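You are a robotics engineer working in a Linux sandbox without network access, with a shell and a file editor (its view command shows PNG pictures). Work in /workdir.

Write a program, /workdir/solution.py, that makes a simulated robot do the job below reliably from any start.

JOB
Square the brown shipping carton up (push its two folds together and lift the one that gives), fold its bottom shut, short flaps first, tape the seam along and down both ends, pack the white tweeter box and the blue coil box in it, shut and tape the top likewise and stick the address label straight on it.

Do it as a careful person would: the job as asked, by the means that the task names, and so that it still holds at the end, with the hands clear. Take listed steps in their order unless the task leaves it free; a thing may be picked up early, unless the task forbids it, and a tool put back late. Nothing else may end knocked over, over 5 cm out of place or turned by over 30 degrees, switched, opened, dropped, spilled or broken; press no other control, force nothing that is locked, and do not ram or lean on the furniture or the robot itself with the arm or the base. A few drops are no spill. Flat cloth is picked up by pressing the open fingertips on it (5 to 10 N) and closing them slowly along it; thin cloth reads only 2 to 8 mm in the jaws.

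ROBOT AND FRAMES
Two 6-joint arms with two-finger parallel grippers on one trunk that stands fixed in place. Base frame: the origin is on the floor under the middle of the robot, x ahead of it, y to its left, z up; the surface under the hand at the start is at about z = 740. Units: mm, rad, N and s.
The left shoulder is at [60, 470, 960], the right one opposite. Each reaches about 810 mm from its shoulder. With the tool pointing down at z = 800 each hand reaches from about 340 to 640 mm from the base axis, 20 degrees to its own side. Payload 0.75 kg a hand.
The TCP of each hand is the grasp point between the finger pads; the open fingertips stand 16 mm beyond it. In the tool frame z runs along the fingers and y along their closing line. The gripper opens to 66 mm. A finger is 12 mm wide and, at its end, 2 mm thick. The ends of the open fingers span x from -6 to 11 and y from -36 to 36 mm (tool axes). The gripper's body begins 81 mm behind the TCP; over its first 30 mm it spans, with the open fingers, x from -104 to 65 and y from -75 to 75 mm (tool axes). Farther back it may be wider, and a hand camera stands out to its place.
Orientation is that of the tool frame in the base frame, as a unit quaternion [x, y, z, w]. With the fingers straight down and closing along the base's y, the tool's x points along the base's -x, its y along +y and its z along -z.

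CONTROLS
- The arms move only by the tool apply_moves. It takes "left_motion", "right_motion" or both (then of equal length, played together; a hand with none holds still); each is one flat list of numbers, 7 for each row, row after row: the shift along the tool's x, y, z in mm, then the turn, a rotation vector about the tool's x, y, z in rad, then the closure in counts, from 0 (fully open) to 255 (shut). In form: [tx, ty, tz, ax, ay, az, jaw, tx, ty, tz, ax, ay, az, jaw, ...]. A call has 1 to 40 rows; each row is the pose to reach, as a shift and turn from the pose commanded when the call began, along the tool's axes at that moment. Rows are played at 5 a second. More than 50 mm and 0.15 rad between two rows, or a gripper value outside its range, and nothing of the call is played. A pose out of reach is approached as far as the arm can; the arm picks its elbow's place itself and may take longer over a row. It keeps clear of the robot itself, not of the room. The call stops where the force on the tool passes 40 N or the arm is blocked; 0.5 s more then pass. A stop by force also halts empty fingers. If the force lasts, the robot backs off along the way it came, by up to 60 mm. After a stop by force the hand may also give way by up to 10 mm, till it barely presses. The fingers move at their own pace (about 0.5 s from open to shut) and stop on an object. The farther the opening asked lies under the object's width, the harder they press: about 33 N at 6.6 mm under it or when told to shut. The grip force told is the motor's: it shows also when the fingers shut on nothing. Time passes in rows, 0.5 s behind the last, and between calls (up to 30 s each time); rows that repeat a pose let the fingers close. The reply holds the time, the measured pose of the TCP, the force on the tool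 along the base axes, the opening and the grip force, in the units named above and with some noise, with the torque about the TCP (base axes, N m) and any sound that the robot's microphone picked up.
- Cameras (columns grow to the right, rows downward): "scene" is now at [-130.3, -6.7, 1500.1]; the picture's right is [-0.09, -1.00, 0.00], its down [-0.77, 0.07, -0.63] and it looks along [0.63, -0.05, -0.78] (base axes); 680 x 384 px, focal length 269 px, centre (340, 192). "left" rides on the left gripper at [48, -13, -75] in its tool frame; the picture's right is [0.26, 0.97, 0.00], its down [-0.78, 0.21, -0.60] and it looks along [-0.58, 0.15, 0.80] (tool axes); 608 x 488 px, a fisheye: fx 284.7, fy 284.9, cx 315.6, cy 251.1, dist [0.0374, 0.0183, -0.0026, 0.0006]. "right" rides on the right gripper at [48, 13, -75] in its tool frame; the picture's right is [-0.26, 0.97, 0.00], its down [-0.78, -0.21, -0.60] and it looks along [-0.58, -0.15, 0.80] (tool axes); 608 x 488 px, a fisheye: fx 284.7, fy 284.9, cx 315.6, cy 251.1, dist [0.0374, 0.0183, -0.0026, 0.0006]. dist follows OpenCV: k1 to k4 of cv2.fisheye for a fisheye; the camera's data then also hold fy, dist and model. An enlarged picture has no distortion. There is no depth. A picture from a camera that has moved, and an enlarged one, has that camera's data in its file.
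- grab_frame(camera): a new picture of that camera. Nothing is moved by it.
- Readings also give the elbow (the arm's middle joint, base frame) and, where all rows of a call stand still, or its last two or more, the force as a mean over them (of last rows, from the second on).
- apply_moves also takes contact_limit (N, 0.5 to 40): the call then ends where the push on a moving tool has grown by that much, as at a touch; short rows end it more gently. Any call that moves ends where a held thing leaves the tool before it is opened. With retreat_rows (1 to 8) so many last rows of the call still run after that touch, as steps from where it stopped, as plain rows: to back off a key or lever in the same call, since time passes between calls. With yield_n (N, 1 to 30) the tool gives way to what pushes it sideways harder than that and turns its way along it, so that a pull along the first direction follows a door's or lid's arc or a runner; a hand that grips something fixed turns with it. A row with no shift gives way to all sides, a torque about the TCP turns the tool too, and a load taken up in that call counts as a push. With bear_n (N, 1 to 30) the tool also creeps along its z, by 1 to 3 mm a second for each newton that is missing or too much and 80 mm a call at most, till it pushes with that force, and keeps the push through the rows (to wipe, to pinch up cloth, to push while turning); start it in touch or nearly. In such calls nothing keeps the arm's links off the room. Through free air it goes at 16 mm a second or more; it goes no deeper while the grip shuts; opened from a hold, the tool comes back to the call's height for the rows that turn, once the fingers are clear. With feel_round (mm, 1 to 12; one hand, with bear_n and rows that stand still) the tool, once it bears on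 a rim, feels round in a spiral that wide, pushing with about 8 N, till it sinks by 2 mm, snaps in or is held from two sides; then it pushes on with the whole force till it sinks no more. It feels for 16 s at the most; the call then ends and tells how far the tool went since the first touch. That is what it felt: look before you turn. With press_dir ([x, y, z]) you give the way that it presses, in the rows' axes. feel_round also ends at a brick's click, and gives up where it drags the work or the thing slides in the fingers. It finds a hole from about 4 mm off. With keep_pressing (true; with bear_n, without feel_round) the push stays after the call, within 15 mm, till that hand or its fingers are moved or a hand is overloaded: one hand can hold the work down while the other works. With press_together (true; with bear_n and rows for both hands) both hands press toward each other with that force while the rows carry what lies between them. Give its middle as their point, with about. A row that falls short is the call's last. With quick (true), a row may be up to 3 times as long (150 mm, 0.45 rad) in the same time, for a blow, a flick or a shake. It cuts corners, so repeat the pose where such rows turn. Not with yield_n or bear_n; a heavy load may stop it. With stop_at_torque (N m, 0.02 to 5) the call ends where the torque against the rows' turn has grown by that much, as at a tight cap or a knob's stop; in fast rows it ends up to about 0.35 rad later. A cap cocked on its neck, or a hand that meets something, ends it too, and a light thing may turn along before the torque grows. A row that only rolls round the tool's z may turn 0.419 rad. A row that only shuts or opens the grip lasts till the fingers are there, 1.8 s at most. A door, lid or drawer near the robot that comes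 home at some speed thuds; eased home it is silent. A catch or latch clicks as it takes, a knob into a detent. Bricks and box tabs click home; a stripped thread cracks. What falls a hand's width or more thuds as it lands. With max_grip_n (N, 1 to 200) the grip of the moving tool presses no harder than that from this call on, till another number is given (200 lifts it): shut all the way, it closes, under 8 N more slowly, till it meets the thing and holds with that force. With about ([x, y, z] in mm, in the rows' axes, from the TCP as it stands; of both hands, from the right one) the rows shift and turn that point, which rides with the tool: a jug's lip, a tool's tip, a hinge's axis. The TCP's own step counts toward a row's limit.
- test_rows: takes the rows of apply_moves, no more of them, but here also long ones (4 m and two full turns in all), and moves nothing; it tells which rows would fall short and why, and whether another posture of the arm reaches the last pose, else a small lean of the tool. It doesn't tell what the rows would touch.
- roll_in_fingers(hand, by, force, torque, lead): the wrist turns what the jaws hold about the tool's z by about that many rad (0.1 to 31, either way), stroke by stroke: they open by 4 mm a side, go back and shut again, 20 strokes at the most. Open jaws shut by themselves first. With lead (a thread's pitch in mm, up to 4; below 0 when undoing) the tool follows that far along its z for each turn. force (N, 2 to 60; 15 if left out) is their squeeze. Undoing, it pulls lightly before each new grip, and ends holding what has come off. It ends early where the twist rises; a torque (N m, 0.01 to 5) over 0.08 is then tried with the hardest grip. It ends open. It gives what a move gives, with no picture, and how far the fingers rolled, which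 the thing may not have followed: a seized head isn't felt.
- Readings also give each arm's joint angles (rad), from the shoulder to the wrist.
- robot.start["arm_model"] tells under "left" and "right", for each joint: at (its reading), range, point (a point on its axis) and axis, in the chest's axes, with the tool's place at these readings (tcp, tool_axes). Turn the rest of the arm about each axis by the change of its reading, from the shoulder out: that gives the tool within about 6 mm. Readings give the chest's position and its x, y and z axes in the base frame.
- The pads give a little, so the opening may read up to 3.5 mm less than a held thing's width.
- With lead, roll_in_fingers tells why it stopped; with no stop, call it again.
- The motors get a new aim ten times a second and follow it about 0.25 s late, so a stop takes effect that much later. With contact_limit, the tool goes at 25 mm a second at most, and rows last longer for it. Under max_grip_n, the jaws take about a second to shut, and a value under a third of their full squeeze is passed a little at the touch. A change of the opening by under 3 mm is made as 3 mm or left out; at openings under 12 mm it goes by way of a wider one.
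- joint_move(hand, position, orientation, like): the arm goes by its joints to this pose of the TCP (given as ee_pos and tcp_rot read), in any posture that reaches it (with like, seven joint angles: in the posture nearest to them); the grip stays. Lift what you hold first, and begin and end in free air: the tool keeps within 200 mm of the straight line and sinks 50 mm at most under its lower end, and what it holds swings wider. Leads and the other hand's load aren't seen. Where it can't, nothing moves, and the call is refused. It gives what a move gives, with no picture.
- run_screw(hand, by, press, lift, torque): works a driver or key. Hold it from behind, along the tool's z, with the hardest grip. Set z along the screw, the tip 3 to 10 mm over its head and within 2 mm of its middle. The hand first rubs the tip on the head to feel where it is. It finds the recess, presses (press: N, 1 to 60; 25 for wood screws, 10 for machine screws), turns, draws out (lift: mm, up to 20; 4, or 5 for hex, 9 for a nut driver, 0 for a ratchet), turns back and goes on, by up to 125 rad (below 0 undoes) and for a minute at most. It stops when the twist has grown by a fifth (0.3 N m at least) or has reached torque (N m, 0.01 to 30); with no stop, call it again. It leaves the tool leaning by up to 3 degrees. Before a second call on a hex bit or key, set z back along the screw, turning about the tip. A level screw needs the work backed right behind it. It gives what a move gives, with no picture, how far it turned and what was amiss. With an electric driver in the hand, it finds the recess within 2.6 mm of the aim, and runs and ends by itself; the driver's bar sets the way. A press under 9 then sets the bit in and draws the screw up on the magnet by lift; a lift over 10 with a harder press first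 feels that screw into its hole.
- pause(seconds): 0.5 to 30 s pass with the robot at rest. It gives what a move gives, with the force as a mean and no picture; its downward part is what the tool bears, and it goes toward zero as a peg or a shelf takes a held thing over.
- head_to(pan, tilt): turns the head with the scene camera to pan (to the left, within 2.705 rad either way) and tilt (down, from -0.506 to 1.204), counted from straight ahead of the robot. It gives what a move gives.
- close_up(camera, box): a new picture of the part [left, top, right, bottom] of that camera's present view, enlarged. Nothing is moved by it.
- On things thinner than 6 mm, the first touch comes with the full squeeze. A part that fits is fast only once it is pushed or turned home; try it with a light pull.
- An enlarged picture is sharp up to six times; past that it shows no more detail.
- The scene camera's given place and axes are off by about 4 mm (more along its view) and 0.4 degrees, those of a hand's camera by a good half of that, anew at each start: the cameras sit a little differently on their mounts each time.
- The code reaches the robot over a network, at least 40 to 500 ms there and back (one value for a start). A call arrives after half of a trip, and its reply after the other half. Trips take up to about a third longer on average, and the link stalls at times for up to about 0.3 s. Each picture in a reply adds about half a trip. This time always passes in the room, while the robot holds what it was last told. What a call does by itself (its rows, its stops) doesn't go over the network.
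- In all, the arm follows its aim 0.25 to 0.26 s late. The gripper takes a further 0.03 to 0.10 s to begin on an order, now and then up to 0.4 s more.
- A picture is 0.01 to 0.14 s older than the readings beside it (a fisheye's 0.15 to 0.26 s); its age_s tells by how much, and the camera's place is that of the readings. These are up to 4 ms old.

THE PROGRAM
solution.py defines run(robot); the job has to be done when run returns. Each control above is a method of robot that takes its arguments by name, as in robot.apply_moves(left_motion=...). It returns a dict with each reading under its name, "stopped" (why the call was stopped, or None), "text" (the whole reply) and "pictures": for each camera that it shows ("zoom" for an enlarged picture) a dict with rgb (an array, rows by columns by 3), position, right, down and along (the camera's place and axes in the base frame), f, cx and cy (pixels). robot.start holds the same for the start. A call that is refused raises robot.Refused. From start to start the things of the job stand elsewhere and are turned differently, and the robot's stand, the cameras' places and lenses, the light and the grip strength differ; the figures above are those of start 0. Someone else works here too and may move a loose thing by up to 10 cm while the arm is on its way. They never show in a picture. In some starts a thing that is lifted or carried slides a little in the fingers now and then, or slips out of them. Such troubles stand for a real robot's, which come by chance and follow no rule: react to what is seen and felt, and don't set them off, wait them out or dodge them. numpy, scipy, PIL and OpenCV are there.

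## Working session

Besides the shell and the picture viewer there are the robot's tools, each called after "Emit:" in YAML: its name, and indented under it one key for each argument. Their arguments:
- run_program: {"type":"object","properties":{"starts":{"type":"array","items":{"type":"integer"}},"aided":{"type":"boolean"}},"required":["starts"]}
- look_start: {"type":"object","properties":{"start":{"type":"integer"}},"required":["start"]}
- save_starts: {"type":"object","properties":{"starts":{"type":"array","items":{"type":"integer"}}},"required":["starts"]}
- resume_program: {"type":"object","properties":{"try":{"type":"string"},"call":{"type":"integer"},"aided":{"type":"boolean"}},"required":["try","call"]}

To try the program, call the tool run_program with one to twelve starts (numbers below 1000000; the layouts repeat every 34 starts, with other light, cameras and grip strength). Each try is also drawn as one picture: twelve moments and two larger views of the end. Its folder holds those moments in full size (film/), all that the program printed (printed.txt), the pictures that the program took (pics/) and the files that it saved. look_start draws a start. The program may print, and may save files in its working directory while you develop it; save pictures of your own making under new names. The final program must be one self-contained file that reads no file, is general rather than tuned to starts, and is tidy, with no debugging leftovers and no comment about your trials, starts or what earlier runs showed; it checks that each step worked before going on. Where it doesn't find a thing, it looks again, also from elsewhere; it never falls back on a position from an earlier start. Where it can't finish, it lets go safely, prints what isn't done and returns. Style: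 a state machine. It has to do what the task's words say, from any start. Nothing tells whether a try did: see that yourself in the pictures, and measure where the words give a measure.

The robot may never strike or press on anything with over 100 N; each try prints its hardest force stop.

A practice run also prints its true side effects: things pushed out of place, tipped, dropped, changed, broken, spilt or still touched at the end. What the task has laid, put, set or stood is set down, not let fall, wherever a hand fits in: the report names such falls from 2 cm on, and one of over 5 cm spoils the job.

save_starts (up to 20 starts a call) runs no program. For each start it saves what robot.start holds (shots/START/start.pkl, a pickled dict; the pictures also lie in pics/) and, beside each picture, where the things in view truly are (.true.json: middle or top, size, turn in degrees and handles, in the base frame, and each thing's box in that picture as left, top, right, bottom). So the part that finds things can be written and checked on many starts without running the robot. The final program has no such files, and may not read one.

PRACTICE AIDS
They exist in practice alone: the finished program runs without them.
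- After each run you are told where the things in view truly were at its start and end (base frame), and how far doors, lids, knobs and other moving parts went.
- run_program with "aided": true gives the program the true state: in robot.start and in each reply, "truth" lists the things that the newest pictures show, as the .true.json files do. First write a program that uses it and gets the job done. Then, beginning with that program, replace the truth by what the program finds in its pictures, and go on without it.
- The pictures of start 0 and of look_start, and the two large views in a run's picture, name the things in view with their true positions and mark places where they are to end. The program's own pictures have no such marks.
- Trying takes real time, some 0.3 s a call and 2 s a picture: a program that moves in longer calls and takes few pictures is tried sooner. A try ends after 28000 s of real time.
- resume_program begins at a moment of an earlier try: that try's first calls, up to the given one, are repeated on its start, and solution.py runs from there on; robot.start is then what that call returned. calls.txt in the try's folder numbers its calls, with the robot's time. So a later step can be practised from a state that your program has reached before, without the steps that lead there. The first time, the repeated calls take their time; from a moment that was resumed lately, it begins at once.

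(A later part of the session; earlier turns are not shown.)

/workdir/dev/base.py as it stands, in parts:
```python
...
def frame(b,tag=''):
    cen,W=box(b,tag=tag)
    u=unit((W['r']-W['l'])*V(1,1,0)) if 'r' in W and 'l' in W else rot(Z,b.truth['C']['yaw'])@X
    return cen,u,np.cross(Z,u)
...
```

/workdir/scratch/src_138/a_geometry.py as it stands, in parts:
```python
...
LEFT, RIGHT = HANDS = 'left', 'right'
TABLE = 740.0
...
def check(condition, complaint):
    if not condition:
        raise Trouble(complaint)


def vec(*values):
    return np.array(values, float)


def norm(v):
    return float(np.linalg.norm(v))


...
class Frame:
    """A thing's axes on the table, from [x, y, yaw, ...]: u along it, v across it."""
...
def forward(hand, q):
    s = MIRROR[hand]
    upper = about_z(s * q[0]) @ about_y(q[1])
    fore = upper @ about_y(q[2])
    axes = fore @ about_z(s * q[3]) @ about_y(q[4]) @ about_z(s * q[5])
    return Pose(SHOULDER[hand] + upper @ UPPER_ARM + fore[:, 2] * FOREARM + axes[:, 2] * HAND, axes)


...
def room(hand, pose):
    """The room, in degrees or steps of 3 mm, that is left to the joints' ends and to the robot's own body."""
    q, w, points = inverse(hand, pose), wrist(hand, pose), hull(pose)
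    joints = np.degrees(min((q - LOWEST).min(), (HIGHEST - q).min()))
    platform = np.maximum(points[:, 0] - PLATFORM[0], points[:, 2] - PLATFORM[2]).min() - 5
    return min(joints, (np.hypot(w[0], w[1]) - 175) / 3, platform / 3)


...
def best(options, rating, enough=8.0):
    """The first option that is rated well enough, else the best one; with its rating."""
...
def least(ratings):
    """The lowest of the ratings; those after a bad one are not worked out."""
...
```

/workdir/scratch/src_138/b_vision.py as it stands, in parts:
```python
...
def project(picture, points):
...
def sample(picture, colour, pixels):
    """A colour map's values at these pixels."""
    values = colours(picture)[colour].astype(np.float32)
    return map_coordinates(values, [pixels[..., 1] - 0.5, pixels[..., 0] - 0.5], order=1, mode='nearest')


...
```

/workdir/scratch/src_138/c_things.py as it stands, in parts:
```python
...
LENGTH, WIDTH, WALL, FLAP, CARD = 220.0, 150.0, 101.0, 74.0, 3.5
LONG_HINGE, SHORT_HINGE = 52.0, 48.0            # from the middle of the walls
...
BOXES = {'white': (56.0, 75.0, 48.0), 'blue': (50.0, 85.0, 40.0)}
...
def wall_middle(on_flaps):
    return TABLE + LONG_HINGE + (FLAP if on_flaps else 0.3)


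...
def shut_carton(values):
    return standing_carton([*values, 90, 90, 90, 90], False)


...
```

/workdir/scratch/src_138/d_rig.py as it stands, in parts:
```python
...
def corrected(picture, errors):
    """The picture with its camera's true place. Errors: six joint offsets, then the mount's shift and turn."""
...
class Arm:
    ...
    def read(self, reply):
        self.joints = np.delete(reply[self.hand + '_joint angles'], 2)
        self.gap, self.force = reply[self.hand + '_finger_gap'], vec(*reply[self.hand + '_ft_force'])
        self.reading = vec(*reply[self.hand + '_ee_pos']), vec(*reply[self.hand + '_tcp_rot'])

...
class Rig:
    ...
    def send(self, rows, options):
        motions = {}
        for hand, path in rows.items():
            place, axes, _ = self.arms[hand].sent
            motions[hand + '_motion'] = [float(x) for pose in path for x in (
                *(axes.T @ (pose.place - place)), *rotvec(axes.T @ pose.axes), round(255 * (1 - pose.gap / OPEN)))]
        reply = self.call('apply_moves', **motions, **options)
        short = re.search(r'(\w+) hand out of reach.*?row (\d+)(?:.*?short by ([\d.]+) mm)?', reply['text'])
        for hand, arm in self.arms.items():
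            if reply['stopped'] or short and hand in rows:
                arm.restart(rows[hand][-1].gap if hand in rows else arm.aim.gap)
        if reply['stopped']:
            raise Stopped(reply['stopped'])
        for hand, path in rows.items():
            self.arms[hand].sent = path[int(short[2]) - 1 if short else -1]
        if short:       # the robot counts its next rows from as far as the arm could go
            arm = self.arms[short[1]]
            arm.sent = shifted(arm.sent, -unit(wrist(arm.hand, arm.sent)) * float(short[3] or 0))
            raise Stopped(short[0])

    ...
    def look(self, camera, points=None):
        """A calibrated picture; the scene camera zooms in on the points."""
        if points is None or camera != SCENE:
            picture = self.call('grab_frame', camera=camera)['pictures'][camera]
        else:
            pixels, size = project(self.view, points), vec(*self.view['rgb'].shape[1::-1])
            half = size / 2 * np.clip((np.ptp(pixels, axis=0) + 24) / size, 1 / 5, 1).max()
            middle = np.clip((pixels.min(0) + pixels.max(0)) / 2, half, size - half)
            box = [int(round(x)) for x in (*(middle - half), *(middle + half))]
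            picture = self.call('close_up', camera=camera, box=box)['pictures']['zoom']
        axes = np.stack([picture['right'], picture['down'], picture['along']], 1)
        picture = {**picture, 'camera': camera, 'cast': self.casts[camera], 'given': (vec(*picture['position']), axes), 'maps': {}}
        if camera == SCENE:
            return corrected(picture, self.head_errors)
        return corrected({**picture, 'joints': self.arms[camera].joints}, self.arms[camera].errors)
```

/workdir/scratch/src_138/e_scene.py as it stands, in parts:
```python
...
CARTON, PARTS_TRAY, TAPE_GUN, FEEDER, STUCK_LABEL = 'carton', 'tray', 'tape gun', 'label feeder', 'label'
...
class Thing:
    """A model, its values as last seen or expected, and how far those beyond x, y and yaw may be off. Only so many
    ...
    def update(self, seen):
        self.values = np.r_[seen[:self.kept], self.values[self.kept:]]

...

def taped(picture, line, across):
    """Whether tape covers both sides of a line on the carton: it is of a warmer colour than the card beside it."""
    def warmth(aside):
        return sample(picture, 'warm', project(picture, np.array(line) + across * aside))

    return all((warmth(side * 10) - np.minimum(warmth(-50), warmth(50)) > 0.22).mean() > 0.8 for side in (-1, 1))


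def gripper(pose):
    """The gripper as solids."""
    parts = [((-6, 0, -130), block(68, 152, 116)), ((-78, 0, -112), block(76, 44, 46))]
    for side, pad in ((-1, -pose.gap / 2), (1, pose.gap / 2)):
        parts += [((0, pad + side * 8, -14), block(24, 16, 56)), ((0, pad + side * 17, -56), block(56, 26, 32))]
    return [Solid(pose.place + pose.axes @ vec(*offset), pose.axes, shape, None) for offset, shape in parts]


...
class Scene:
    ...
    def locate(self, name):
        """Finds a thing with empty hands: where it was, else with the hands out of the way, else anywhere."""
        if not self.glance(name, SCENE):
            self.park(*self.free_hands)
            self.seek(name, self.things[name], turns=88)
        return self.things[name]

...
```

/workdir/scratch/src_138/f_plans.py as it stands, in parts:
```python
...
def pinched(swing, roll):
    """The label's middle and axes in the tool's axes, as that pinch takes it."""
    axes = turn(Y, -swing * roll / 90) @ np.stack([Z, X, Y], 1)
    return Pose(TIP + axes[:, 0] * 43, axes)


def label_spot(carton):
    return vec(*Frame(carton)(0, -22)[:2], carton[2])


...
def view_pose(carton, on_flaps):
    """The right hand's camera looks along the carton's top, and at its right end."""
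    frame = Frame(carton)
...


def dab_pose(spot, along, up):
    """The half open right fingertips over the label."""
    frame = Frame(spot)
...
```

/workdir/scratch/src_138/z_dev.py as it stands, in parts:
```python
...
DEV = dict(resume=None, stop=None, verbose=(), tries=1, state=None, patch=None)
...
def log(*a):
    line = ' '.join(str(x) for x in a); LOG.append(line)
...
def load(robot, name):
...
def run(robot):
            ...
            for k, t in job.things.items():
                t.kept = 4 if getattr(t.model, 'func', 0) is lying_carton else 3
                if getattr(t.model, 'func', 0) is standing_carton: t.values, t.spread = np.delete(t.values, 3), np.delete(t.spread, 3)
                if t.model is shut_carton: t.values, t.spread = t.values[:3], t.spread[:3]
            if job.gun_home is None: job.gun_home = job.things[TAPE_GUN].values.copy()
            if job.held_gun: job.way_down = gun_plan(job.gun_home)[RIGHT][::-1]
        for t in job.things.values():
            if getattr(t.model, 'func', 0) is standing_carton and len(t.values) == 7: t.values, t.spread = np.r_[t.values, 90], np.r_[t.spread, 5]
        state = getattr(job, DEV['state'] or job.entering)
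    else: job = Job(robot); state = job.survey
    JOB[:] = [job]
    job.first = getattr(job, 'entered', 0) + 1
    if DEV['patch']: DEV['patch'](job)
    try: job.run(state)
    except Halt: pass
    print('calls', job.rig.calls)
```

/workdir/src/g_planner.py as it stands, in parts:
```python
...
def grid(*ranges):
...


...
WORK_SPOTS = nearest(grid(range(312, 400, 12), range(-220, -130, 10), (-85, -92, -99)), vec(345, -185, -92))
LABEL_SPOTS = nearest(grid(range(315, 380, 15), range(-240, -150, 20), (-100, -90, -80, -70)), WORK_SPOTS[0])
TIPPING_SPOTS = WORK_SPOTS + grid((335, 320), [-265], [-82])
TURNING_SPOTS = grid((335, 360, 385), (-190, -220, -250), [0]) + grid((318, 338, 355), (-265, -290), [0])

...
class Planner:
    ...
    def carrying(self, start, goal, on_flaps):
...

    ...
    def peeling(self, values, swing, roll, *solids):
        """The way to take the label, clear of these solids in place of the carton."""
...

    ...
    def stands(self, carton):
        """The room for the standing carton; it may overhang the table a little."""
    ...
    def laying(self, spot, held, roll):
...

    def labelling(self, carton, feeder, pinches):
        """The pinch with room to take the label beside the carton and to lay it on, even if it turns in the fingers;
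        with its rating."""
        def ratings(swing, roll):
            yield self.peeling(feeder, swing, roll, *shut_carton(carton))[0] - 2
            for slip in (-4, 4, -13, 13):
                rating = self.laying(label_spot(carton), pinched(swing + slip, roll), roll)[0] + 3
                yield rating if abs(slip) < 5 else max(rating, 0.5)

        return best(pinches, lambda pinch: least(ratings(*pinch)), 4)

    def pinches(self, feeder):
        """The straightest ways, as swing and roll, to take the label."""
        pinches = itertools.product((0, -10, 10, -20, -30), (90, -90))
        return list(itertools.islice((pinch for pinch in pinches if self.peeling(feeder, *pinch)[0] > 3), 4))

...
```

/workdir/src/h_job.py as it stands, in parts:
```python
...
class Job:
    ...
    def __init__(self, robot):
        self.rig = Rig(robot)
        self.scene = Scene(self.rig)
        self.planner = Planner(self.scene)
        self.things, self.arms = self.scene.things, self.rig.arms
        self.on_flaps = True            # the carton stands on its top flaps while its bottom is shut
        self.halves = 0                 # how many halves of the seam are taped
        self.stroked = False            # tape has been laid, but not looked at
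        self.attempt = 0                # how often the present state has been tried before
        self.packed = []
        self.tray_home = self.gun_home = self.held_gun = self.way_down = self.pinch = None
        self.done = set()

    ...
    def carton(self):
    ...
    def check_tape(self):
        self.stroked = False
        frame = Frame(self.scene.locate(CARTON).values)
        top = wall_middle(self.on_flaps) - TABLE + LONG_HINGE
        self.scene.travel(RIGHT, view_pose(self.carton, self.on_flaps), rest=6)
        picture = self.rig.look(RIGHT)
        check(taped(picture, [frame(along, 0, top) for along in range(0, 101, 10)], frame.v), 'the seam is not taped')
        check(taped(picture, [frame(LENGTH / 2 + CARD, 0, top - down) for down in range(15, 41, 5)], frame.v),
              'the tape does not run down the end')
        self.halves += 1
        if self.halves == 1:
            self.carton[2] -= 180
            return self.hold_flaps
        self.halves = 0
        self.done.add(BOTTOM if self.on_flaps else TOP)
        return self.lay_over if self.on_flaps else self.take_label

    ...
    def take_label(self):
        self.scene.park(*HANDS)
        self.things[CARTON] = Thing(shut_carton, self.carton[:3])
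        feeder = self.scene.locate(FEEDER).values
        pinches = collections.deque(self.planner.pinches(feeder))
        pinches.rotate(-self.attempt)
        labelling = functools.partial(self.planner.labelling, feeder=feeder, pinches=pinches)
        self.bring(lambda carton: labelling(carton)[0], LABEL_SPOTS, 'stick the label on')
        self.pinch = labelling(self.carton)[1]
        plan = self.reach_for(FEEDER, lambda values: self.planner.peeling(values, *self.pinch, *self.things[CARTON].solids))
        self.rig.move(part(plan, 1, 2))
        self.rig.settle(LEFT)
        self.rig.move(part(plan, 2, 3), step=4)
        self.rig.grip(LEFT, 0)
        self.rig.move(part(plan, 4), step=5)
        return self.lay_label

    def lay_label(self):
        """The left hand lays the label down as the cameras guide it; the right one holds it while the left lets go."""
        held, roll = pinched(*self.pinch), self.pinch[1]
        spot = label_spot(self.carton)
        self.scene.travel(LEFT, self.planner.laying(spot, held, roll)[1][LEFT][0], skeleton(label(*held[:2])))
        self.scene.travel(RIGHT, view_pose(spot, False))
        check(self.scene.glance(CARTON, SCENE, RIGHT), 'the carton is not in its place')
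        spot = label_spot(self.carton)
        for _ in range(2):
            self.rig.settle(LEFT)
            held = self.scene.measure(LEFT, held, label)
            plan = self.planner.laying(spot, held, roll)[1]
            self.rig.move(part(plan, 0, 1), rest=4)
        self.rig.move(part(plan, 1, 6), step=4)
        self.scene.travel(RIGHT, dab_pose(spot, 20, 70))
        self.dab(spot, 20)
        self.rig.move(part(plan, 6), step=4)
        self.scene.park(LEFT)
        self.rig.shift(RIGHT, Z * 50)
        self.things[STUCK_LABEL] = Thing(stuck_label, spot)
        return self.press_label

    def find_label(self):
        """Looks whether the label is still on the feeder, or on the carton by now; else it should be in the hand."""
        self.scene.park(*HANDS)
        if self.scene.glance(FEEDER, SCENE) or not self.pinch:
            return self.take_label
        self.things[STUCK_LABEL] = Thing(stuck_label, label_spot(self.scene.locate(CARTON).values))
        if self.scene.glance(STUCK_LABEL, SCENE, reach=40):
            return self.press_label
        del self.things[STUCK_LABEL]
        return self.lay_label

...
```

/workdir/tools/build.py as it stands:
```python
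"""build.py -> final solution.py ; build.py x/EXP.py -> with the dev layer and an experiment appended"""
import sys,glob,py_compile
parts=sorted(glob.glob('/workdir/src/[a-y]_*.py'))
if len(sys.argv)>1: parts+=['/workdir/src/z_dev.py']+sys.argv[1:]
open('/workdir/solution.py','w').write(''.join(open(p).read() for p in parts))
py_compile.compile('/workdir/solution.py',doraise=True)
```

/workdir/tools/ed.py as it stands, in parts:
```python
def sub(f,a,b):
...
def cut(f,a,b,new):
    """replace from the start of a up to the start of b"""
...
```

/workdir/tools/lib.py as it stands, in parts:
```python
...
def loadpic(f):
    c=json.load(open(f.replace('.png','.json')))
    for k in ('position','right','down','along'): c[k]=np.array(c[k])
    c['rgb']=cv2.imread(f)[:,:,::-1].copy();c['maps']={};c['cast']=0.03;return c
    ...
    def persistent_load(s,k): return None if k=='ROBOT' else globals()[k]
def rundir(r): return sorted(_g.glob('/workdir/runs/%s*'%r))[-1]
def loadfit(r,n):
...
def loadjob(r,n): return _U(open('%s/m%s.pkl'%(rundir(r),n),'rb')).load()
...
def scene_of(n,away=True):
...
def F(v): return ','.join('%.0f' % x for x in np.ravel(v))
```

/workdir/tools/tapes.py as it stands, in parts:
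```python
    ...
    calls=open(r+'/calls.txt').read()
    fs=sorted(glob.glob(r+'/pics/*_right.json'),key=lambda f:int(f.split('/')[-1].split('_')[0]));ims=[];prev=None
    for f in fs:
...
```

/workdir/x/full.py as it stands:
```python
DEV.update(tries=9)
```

```bash
cd /workdir/tools; cat > /tmp/l4.py <<'E'
import sys; sys.path.insert(0,'/workdir/tools')
from lib import *
sc,pl=scene_of(4)
for b in BOXES: del sc.things[b]
fd=sc.things[FEEDER].values; sc.things[CARTON]=Thing(shut_carton,(312,-220,-85))
P=pl.pinches(fd)[:2]
for c in grid((320,335,350),(-240,-255,-270),(-62,-54,-46)):
    s=label_spot(c)
    print(F(c),'st %.0f'%pl.stands(c),[(round(pl.peeling(fd,*p,*shut_carton(c))[0]),[round(pl.laying(label_spot(c),pinched(p[0]+s,p[1]),p[1])[0]) for s in (-4,4)]) for p in P],'view %.0f'%room(RIGHT,view_pose(s,False)),'dab',[round(room(RIGHT,dab_pose(s,a,u))) for a in (48,-48) for u in (0,70)], 'carry %.0f'%pl.carrying(vec(312,-220,-85),c,False)[0])
E
time python3 /tmp/l4.py
```

```text
320,-240,-62 st 9 [(-1, [7, 2]), (0, [-3, 5])] view 52 dab [33, 36, 21, 26] carry 7
320,-240,-54 st 5 [(-1, [2, -1]), (1, [5, 5])] view 50 dab [33, 39, 20, 26] carry 7
320,-240,-46 st 2 [(-1, [1, 3]), (0, [3, 2])] view 44 dab [36, 42, 20, 26] carry 6
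320,-255,-62 st 9 [(-1, [-6, -1]), (5, [-31, -8])] view 52 dab [33, 36, 21, 26] carry 7
320,-255,-54 st 5 [(0, [0, -1]), (2, [-6, -1])] view 47 dab [33, 39, 20, 26] carry 7
320,-255,-46 st 2 [(-1, [-3, -7]), (6, [1, -4])] view 42 dab [36, 42, 20, 26] carry 6
320,-270,-62 st 9 [(5, [-35, -28]), (10, [-56, -38])] view 50 dab [33, 36, 21, 26] carry 7
320,-270,-54 st 5 [(2, [-26, -29]), (7, [-35, -27])] view 45 dab [33, 39, 20, 26] carry 7
320,-270,-46 st 2 [(2, [-26, -39]), (8, [-20, -25])] view 40 dab [36, 42, 20, 26] carry 6
335,-240,-62 st 9 [(0, [2, 4]), (0, [-13, 0])] view 55 dab [33, 41, 23, 28] carry 8
335,-240,-54 st 9 [(0, [4, -3]), (1, [1, 6])] view 50 dab [35, 44, 23, 28] carry 8
335,-240,-46 st 10 [(-1, [-3, 2]), (1, [5, -3])] view 44 dab [41, 46, 23, 27] carry 6
335,-255,-62 st 15 [(0, [-16, -7]), (3, [-44, -25])] view 53 dab [33, 41, 23, 28] carry 8
335,-255,-54 st 12 [(0, [-6, -7]), (4, [-17, -7])] view 47 dab [35, 44, 23, 28] carry 8
335,-255,-46 st 10 [(0, [-5, -14]), (5, [-5, -5])] view 42 dab [41, 46, 23, 27] carry 6
335,-270,-62 st 16 [(3, [-47, -38]), (7, [-69, -50])] view 51 dab [33, 41, 23, 28] carry 8
335,-270,-54 st 12 [(4, [-37, -38]), (10, [-47, -38])] view 45 dab [35, 44, 23, 28] carry 8
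335,-270,-46 st 10 [(4, [-35, -47]), (10, [-34, -34])] view 40 dab [41, 46, 23, 27] carry 6
350,-240,-62 st 10 [(-1, [-5, 1]), (-1, [-33, -7])] view 54 dab [36, 46, 28, 33] carry 9
350,-240,-54 st 8 [(-1, [1, -2]), (1, [-6, 1])] view 49 dab [40, 46, 28, 33] carry 8
350,-240,-46 st 12 [(0, [-3, -1]), (0, [2, -2])] view 44 dab [46, 47, 28, 32] carry 8
350,-255,-62 st 13 [(-1, [-33, -18]), (5, [-58, -37])] view 53 dab [36, 46, 28, 33] carry 9
350,-255,-54 st 13 [(0, [-17, -16]), (3, [-34, -20])] view 47 dab [40, 46, 28, 33] carry 8
350,-255,-46 st 17 [(-1, [-13, -28]), (4, [-14, -12])] view 42 dab [46, 46, 28, 32] carry 8
350,-270,-62 st 17 [(5, [-59, -48]), (11, [-83, -63])] view 51 dab [36, 46, 28, 33] carry 9
350,-270,-54 st 19 [(3, [-47, -47]), (7, [-60, -49])] view 45 dab [40, 46, 28, 33] carry 8
350,-270,-46 st 17 [(4, [-45, -55]), (9, [-45, -44])] view 40 dab [46, 46, 28, 32] carry 8
real	0m6.247s
user	0m6.308s
sys	0m0.084s
```

```bash
cd /workdir/tools; python3 - <<'E'
from ed import *
sub(P,"""def label_spot(carton):
    return vec(*Frame(carton)(0, -22)[:2], carton[2])""","""def label_spot(carton, aside):
    return vec(*Frame(carton)(-aside, -22)[:2], carton[2])""")
cut(G,"    def labelling(self","\n    def pinches",'''    def labelling(self, carton, feeder, pinches):
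        """How far left of the middle the label goes, which is a last resort, and the pinch with room to take it beside the
        carton and to lay it on, even if it turns in the fingers; with their rating."""
        def ratings(aside, swing, roll):
            yield self.peeling(feeder, swing, roll, *shut_carton(carton))[0] - 2
            for slip in (-4, 4, -13, 13):
                rating = self.laying(label_spot(carton, aside), pinched(swing + slip, roll), roll)[0] + 3
                yield rating if abs(slip) < 5 else max(rating, 0.5)

        options = [(aside, *pinch) for aside in (0, 35) for pinch in pinches]
        return best(options, lambda option: least(ratings(*option)) / (1 + option[0]), 4)
''')
sub(G,"(-100, -90, -80, -70)), WORK_SPOTS[0])\n","(-100, -90, -80, -70)), WORK_SPOTS[0])\nLABEL_SPOTS += grid((320, 335), (-255, -270), (-70, -60))\n")
sub(J,"self.pinch = labelling(self.carton)[1]","self.aside, *self.pinch = labelling(self.carton)[1]")
s=open('/workdir/src/h_job.py').read()
s=s.replace("label_spot(self.carton)","label_spot(self.carton, self.aside)").replace("label_spot(self.scene.locate(CARTON).values)","label_spot(self.scene.locate(CARTON).values, self.aside)").replace("self.way_down = self.pinch = None","self.way_down = self.pinch = self.aside = None")
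open('/workdir/src/h_job.py','w').write(s)
sub('z_dev.py',"        state = getattr(job, DEV['state']","        job.aside = getattr(job, 'aside', 0)\n        state = getattr(job, DEV['state']")
E
cd ..; grep -n "label_spot\|aside" src/*.py | cut -c1-170; python3 tools/build.py x/l4.py; time python3 tools/mock.py 4 | tail -n 4
```

```text
src/e_scene.py:52:    def warmth(aside):
src/e_scene.py:53:        return sample(picture, 'warm', project(picture, np.array(line) + across * aside))
src/e_scene.py:121:                aside = PARK[hand]._replace(gap=arm.aim.gap)
src/e_scene.py:122:                path = way(arm.aim, aside) + way(aside, goal)
src/f_plans.py:210:def label_spot(carton, aside):
src/f_plans.py:211:    return vec(*Frame(carton)(-aside, -22)[:2], carton[2])
src/g_planner.py:246:        def ratings(aside, swing, roll):
src/g_planner.py:249:                rating = self.laying(label_spot(carton, aside), pinched(swing + slip, roll), roll)[0] + 3
src/g_planner.py:252:        options = [(aside, *pinch) for aside in (0, 35) for pinch in pinches]
src/h_job.py:36:        self.tray_home = self.gun_home = self.held_gun = self.way_down = self.pinch = self.aside = None
src/h_job.py:501:        self.aside, *self.pinch = labelling(self.carton)[1]
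src/h_job.py:513:        spot = label_spot(self.carton, self.aside)
src/h_job.py:517:        spot = label_spot(self.carton, self.aside)
src/h_job.py:537:        self.things[STUCK_LABEL] = Thing(stuck_label, label_spot(self.scene.locate(CARTON).values, self.aside))
src/z_dev.py:149:        job.aside = getattr(job, 'aside', 0)
   stroke 318,-265,-85 -> 312,-220,-85 goal 312,-220,-85 0s take_gun2 402 | tape2 408 | check_tape2 421 | take_label2 423 | 
   stroke 312,-220,-85 -> 320,-270,-60 goal 320,-270,-60 0s lay_label2 439 | press_label2 451 | tidy_up2 464 | The job is done.
calls 473
mock 4 calls 473 rows 6368 pics 5
real	2m40.118s
user	2m40.128s
sys	0m0.140s
```

```bash
cd /workdir/tools; python3 - <<'E'
from ed import *
cut(G,"    def labelling(self","\n    def pinches",'''    def labelling(self, carton, feeder, pinches, aside):
        """The pinch with room to take the label beside the carton and to lay it on, even if it turns in the fingers;
        with its rating."""
        def ratings(swing, roll):
            yield self.peeling(feeder, swing, roll, *shut_carton(carton))[0] - 2
            for slip in (-4, 4, -13, 13):
                rating = self.laying(label_spot(carton, aside), pinched(swing + slip, roll), roll)[0] + 3
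                yield rating if abs(slip) < 5 else max(rating, 0.5)

        return best(pinches, lambda pinch: least(ratings(*pinch)), 4)
''')
sub(J,"self.aside, *self.pinch = labelling(self.carton)[1]","self.pinch = labelling(self.carton)[1]")
sub(J,"""        labelling = functools.partial(self.planner.labelling, feeder=feeder, pinches=pinches)
""","""        for self.aside in (0, 35):      # the label goes left of the middle only if there is no other way
            labelling = functools.partial(self.planner.labelling, feeder=feeder, pinches=pinches, aside=self.aside)
            if any(self.planner.stands(spot) > 0 and labelling(spot)[0] > 0.4 for spot in LABEL_SPOTS):
                break
""")
E
cd ..; python3 tools/build.py x/b.py; (time tools/mockall.sh) > scratch/mockall.txt 2>&1 &
sleep 1; cd /workdir; grep -n "def gun" -A22 src/c_things.py; grep -n "  gun \|STATE tape\|STATE check" -A1 runs/135_start259/log.txt | head -40
```

```text
94:def gun(roller, axes):
95-    """The tape gun about its roller; z points to the side that is up as it lies."""
96-    plate = prism(((6, 2), (-75, 72), (-180, 72), (-180, 18), (-5, -6)), 3)
97-    parts = [((-105.5, 59, 1.5), drum(53.7, 47), 'orange'), (HANDLE + X * 3, block(124, 21, 31), 'red'),
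98-             ((0, 0, -27.5), plate, None), ((0, 0, 0), drum(12, 52), None), ((-105.5, 59, 27), block(14, 14, 4), None)]
99-    return [Solid(roller + axes @ vec(*offset), axes, shape, colour) for offset, shape, colour in parts]
100-
101-
102-def resting_gun(values):
103-    """About the middle of its handle: [x, y, yaw], and after a fall also its roll and pitch."""
104-    roll, pitch = values[3:] if len(values) > 3 else (0, 0)
105-    axes = turn(Z, values[2]) @ turn(Y, pitch) @ turn(X, roll)
106-    lowest = min(corners(solid)[:, 2].min() for solid in gun(-axes @ HANDLE, axes) if solid.colour != 'red')
107-    return gun(at(values, TABLE - lowest) - axes @ HANDLE, axes)
165:STATE tape 275 t=604
166:  gun 277 0.73/66 in -22,-40,248 at 503,-583,890 lean 15 side 15 err 2,1,-2
167-  m 279 r 353,-216,1189 lag 3,-4,-3 g22 F-10,-6,-14
168:  gun 281 0.82/58 in -37,-44,246 at 373,-153,963 lean 24 side 2 err -1,3,1
169-  m 282 r 347,-205,1176 lag 3,-4,-5 g22 F-3,-2,-2
170:  gun 284 0.82/58 in -37,-46,247 at 359,-149,948 lean 22 side -0 err -2,3,1
171-  m 285 r 338,-228,1156 lag -2,0,8 g22 F13,9,11
172:  gun 287 0.91/63 in -34,-26,242 at 355,-160,930 lean 25 side 0 err -0,2,-0
173-  m 289 r 308,-536,994 lag -3,-0,-3 g22 F-6,10,-2
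174:  gun 291 0.66/41 in -24,-40,250 at 331,-309,925 lean 81 side -0 err 1,1,-0
175-  m 292 r 312,-528,983 lag -2,1,-1 g22 F8,-9,-9
176:  gun 294 0.61/40 in -29,-37,250 at 348,-305,910 lean 80 side 0 err 1,1,0
177-  m 295 r 309,-512,1142 lag -5,-6,-0 g23 F0,-1,-12
--
182:STATE check_tape 300 t=666
183-  see 301 carton 354,-168,-96,90,90,90,93,90 0.99/133 bb=90 bt=2 bw=90 fb=90 lb=90 lw=90 rb=90 rw=90 C 279,-160,866 y-96 t90 I 355,-169,911
--
248:STATE tape 396 t=861
249:  gun 398 0.74/64 in -25,-40,249 at 506,-584,889 lean 16 side 16 err 2,0,-1
250-  m 400 r 353,-217,1192 lag 4,-5,-0 g22 F-13,-7,-17
251:  gun 402 0.71/65 in -44,-45,244 at 369,-153,965 lean 24 side 2 err -1,2,0
252-  m 403 r 344,-206,1177 lag 4,-5,-2 g22 F2,-1,2
253:  gun 405 0.87/68 in -42,-46,246 at 348,-147,947 lean 22 side -1 err -1,2,-1
254-  m 406 r 335,-226,1157 lag -3,2,8 g22 F12,8,11
255:  gun 408 0.82/59 in -38,-22,243 at 346,-155,930 lean 25 side 0 err 0,2,-1
256-  m 410 r 327,-538,994 lag -3,-1,-4 g23 F-8,10,-2
257:  gun 412 0.72/66 in -33,-68,248 at 338,-315,898 lean 75 side 1 err 2,1,-0
258-  m 413 r 331,-535,983 lag -2,0,-2 g23 F2,-2,1
259:  gun 415 0.66/61 in -34,-61,249 at 346,-303,913 lean 81 side -0 err 1,1,1
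260-  m 416 r 330,-495,1157 lag -4,-7,-0 g23 F2,-1,-11
--
265:STATE check_tape 421 t=924
266-  see 422 carton 349,-159,-93,90,90,90,95,90 0.99/120 bb=90 bw=90 fb=90 lb=90 lw=90 rb=90 rw=90 C 427,-165,866 y87 t90 I 350,-160,911
--
431:STATE tape2 645 t=1363
432:  gun 647 0.65/66 in -30,-40,252 at 513,-582,887 lean 16 side 16 err 2,0,-1
433-  m 649 r 343,-234,1121 lag 2,-3,-1 g22 F-12,-7,-12
434:  gun 651 0.88/73 in -39,-44,248 at 359,-169,892 lean 24 side 1 err -1,3,-0
435-  m 652 r 337,-223,1107 lag 2,-5,-2 g22 F1,-1,3
436:  gun 654 0.88/71 in -39,-45,248 at 351,-165,876 lean 22 side 0 err -1,2,-0
```

```bash
cd /workdir/tools; cat > tapeprof.py <<'E'
"""tapeprof.py RUNGLOB... : tape cover along the seam and down the end, for every tape check"""
from lib import *
import re
for r in sorted(sum((_ for _ in [__import__('glob').glob('/workdir/runs/%s*'%a) for a in sys.argv[1:]]),[])):
    S=[l.split() for l in open(r+'/log.txt') if l.startswith('STATE')]
    P=[(f,json.load(open(f))) for f in __import__('glob').glob(r+'/pics/*_right.json')]
    for a,b in zip(S,S[1:]):
        if not a[1].startswith('check_tape'): continue
        j=loadjob(r.split('/')[-1],b[2]);arm=j.arms[RIGHT];v=j.things[CARTON].values.copy()
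        if v[2]<-180: v[2]+=180
        rd=forward(RIGHT,arm.joints);cam=rd.place+rd.axes@vec(48,13,-75)
        d,f=min((norm(vec(*c['position'])-cam)+0.02*abs(int(f.split('/')[-1].split('_')[0])-int(b[2])*1.09),f) for f,c in P)
        if d>9: print(r[-3:],a[1],a[2],'failed check');continue
        p=loadpic(f.replace('.json','.png'));p.update(camera=RIGHT,cast=j.rig.casts[RIGHT],joints=arm.joints,given=(p['position'],np.stack([p['right'],p['down'],p['along']],1)));p=corrected(p,arm.errors)
        fr=Frame(v);top=wall_middle(j.on_flaps)-TABLE+LONG_HINGE
        line=np.array([fr(x,0,top) for x in range(0,112,3)]+[fr(LENGTH/2+CARD,0,top-x) for x in range(0,61,3)])
        w=lambda s: sample(p,'warm',project(p,line+fr.v*s))
        c=np.minimum(w(10),w(-10))-np.minimum(w(-50),w(50))
        s=''.join('#' if x>0.3 else '+' if x>0.22 else '.' for x in c)
        if '.' in s[:52] or '-a' in sys.argv: print(r[-12:],a[1][10:] or ' ',a[2],s[:38]+'|'+s[38:52]+' '+s[52:])
        else: print('ok',end=' ')
E
python3 tapeprof.py 135_ 131_
```

```text
ok ok ok 131_start221 2 786 ######################################|.############# #######
222 check_tape 323 failed check
222 check_tape 379 failed check
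222 check_tape 434 failed check
222 check_tape 518 failed check
222 check_tape 577 failed check
222 check_tape 634 failed check
131_start222   691 ###########........##################.|############## #####+.
222 check_tape 808 failed check
ok ok ok ok ok 131_start228   497 ######################################|+.############ #######
ok ok 229 check_tape 311 failed check
229 check_tape 367 failed check
131_start229   422 #####################################.|############## #####+.
131_start229   537 #####################################.|############## #####+.
ok ok ok ok ok ok ok ok ok ok ok ok ok ok 135_start222   307 #####################################.|############## #####+.
ok ok ok ok ok ok ok ok ok ok ok ok ok ok ok ok ok ok 135_start258   309 #####################################.|############## ######.
ok ok 135_start258 2 827 ######################################|#.############ #######
ok ok ok ok ok ok ok ok ok ok ok ok ok ok ok ok 
```

```bash
cd /workdir/tools; python3 - <<'E'
from ed import *
cut(E,"def taped(","\n\ndef gripper",'''def taped(picture, line, across):
    """Whether tape covers both sides of a line on the carton, with no three points in a row left bare. Tape is of a
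    warmer colour than the card beside it."""
    def warmth(aside):
        return np.minimum(*(sample(picture, 'warm', project(picture, np.array(line) + across * aside * side)) for side in (-1, 1)))

    return np.convolve(warmth(10) - warmth(50) < 0.22, np.ones(3)).max() < 3
''')
cut(J,"        picture = self.rig.look(RIGHT)\n        check(taped(","        self.halves += 1",'''        seam = [frame(along, 0, top) for along in range(0, int(LENGTH / 2 + CARD), 3)]
        end = [frame(LENGTH / 2 + CARD, 0, top - down) for down in range(0, 41, 3)]
        check(taped(self.rig.look(RIGHT), seam + end, frame.v), 'the tape does not cover the seam and the end')
''')
E
cd ..; grep -n "^LENGTH\|^CARD\|CARD =" src/*.py; sed -n '/def check_tape/,/def lay_over/p' src/h_job.py; sleep 500; cat scratch/mockall.txt
```

```text
src/c_things.py:6:LENGTH, WIDTH, WALL, FLAP, CARD = 220.0, 150.0, 101.0, 74.0, 3.5
    def check_tape(self):
        self.stroked = False
        frame = Frame(self.scene.locate(CARTON).values)
        top = wall_middle(self.on_flaps) - TABLE + LONG_HINGE
        self.scene.travel(RIGHT, view_pose(self.carton, self.on_flaps), rest=6)
        seam = [frame(along, 0, top) for along in range(0, int(LENGTH / 2 + CARD), 3)]
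        end = [frame(LENGTH / 2 + CARD, 0, top - down) for down in range(0, 41, 3)]
        check(taped(self.rig.look(RIGHT), seam + end, frame.v), 'the tape does not cover the seam and the end')
        self.halves += 1
        if self.halves == 1:
            self.carton[2] -= 180
            return self.hold_flaps
        self.halves = 0
        self.done.add(BOTTOM if self.on_flaps else TOP)
        return self.lay_over if self.on_flaps else self.take_label

    def lay_over(self):
```

```bash
cd /workdir; grep -n "joint_move" runs/138_start270/calls.txt | tr '\n' ';'; cat runs/138_start270/printed.txt; ls runs/138_start270/film; cat scratch/mockall.txt
```

```text
1:1 1.2 s joint_move;2:2 2.1 s joint_move;207:207 496.0 s joint_move;292:292 650.8 s joint_move;294:294 655.9 s joint_move;532:532 1157.8 s joint_move;534:534 1162.5 s joint_move;536:536 1167.2 s joint_move;537:537 1168.4 s joint_move;540:540 1181.8 s joint_move;542:542 1185.1 s joint_move;550:550 1200.7 s joint_move;552:552 1205.4 s joint_move;554:554 1210.2 s joint_move;556:556 1213.5 s joint_move;559:559 1226.8 s joint_move;561:561 1230.2 s joint_move;569:569 1245.7 s joint_move;tape: the right hand has lost what it held
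pack: the right hand is held up on its way
pack: the right hand is held up on its way
The job is done.
00_0s.png
01_20s.png
02_93s.png
03_167s.png
04_261s.png
05_468s.png
06_686s.png
07_839s.png
08_1047s.png
09_1294s.png
10_1767s.png
11_2038s.png
```

```bash
cd /workdir; sed -n 515,575p runs/138_start270/calls.txt | cut -d' ' -f1,2,4 | sed 's/apply_moves/a/; s/close_up/c/; s/joint_move/J/; s/grab_frame/g/' | tr '\n' ';'; ls runs/138_start270/pics | grep png | awk -F_ '$1>555 && $1<640' | tr '\n' ' '
```

```text
515 1122.2 a;516 1123.2 a;517 1124.2 a;518 1125.2 a;519 1126.2 a;520 1127.3 a;521 1130.5 a;522 1132.1 a;523 1134.5 a;524 1137.1 a;525 1144.0 a;526 1144.0 c;527 1144.3 c;528 1144.7 c;529 1145.0 c;530 1154.0 a;531 1156.6 a;532 1157.8 J;533 1161.4 a;534 1162.5 J;535 1166.1 a;536 1167.2 J;537 1168.4 J;538 1177.3 a;539 1180.9 a;540 1181.8 J;541 1184.2 a;542 1185.1 J;543 1185.2 c;544 1185.8 c;545 1186.0 c;546 1186.3 c;547 1186.7 c;548 1195.9 a;549 1199.5 a;550 1200.7 J;551 1204.3 a;552 1205.4 J;553 1209.0 a;554 1210.2 J;555 1212.6 a;556 1213.5 J;557 1222.4 a;558 1226.0 a;559 1226.8 J;560 1229.3 a;561 1230.2 J;562 1230.3 c;563 1230.8 c;564 1231.1 c;565 1231.3 c;566 1231.8 c;567 1241.0 a;568 1244.6 a;569 1245.7 J;570 1249.3 a;571 1249.4 c;572 1249.5 g;573 1251.6 a;574 1252.8 a;575 1254.0 a;556_zoom.png 557_zoom.png 558_zoom.png 559_zoom.png 561_zoom.png 562_left.png 576_zoom.png 577_zoom.png 578_zoom.png 579_zoom.png 594_zoom.png 595_zoom.png 596_zoom.png 597_zoom.png 598_zoom.png 614_zoom.png 615_zoom.png 616_zoom.png 617_zoom.png 618_zoom.png 623_zoom.png 624_right.png 636_zoom.png 637_zoom.png 638_zoom.png 639_zoom.png 
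```

View /workdir/runs/138_start270/film.png

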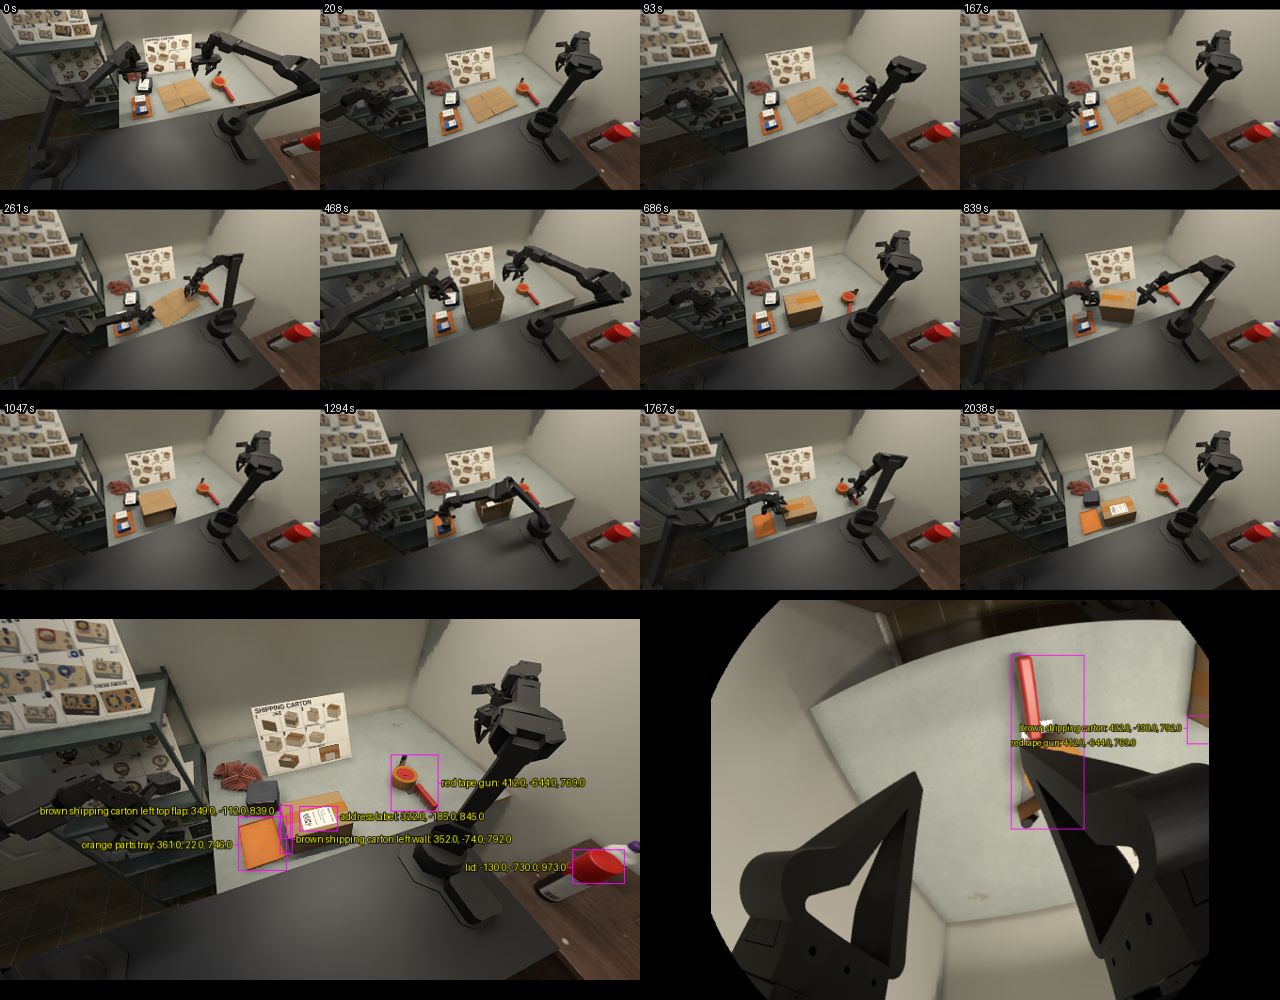

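```bash
cd /workdir; for i in $(seq 56); do [ -s scratch/mockall.txt ] && grep -q real scratch/mockall.txt && break; sleep 10; done; cat scratch/mockall.txt
```

```text
ok0(368) ok2(373) ok1(383) ok3(379) ok5(369) ok6(372) ok7(369) ok8(354) ok4(473) ok9(369) ok10(366) ok11(373) ok12(400) ok13(373) ok14(357) ok16(373) ok15(384) ok17(364) ok18(370) ok19(386) ok20(371) ok22(361) ok21(377) ok23(356) ok24(377) ok25(369) ok26(374) ok27(368) ok28(365) ok29(382) ok30(346) ok31(373) ok32(360) ok33(355) 

real	13m6.508s
user	25m25.858s
sys	0m4.528s
```

```bash
cd /workdir; python3 tools/build.py x/full.py; python3 tools/mock.py 0 | tail -1
```

```text
mock 0 calls 368 rows 5218 pics 5
```

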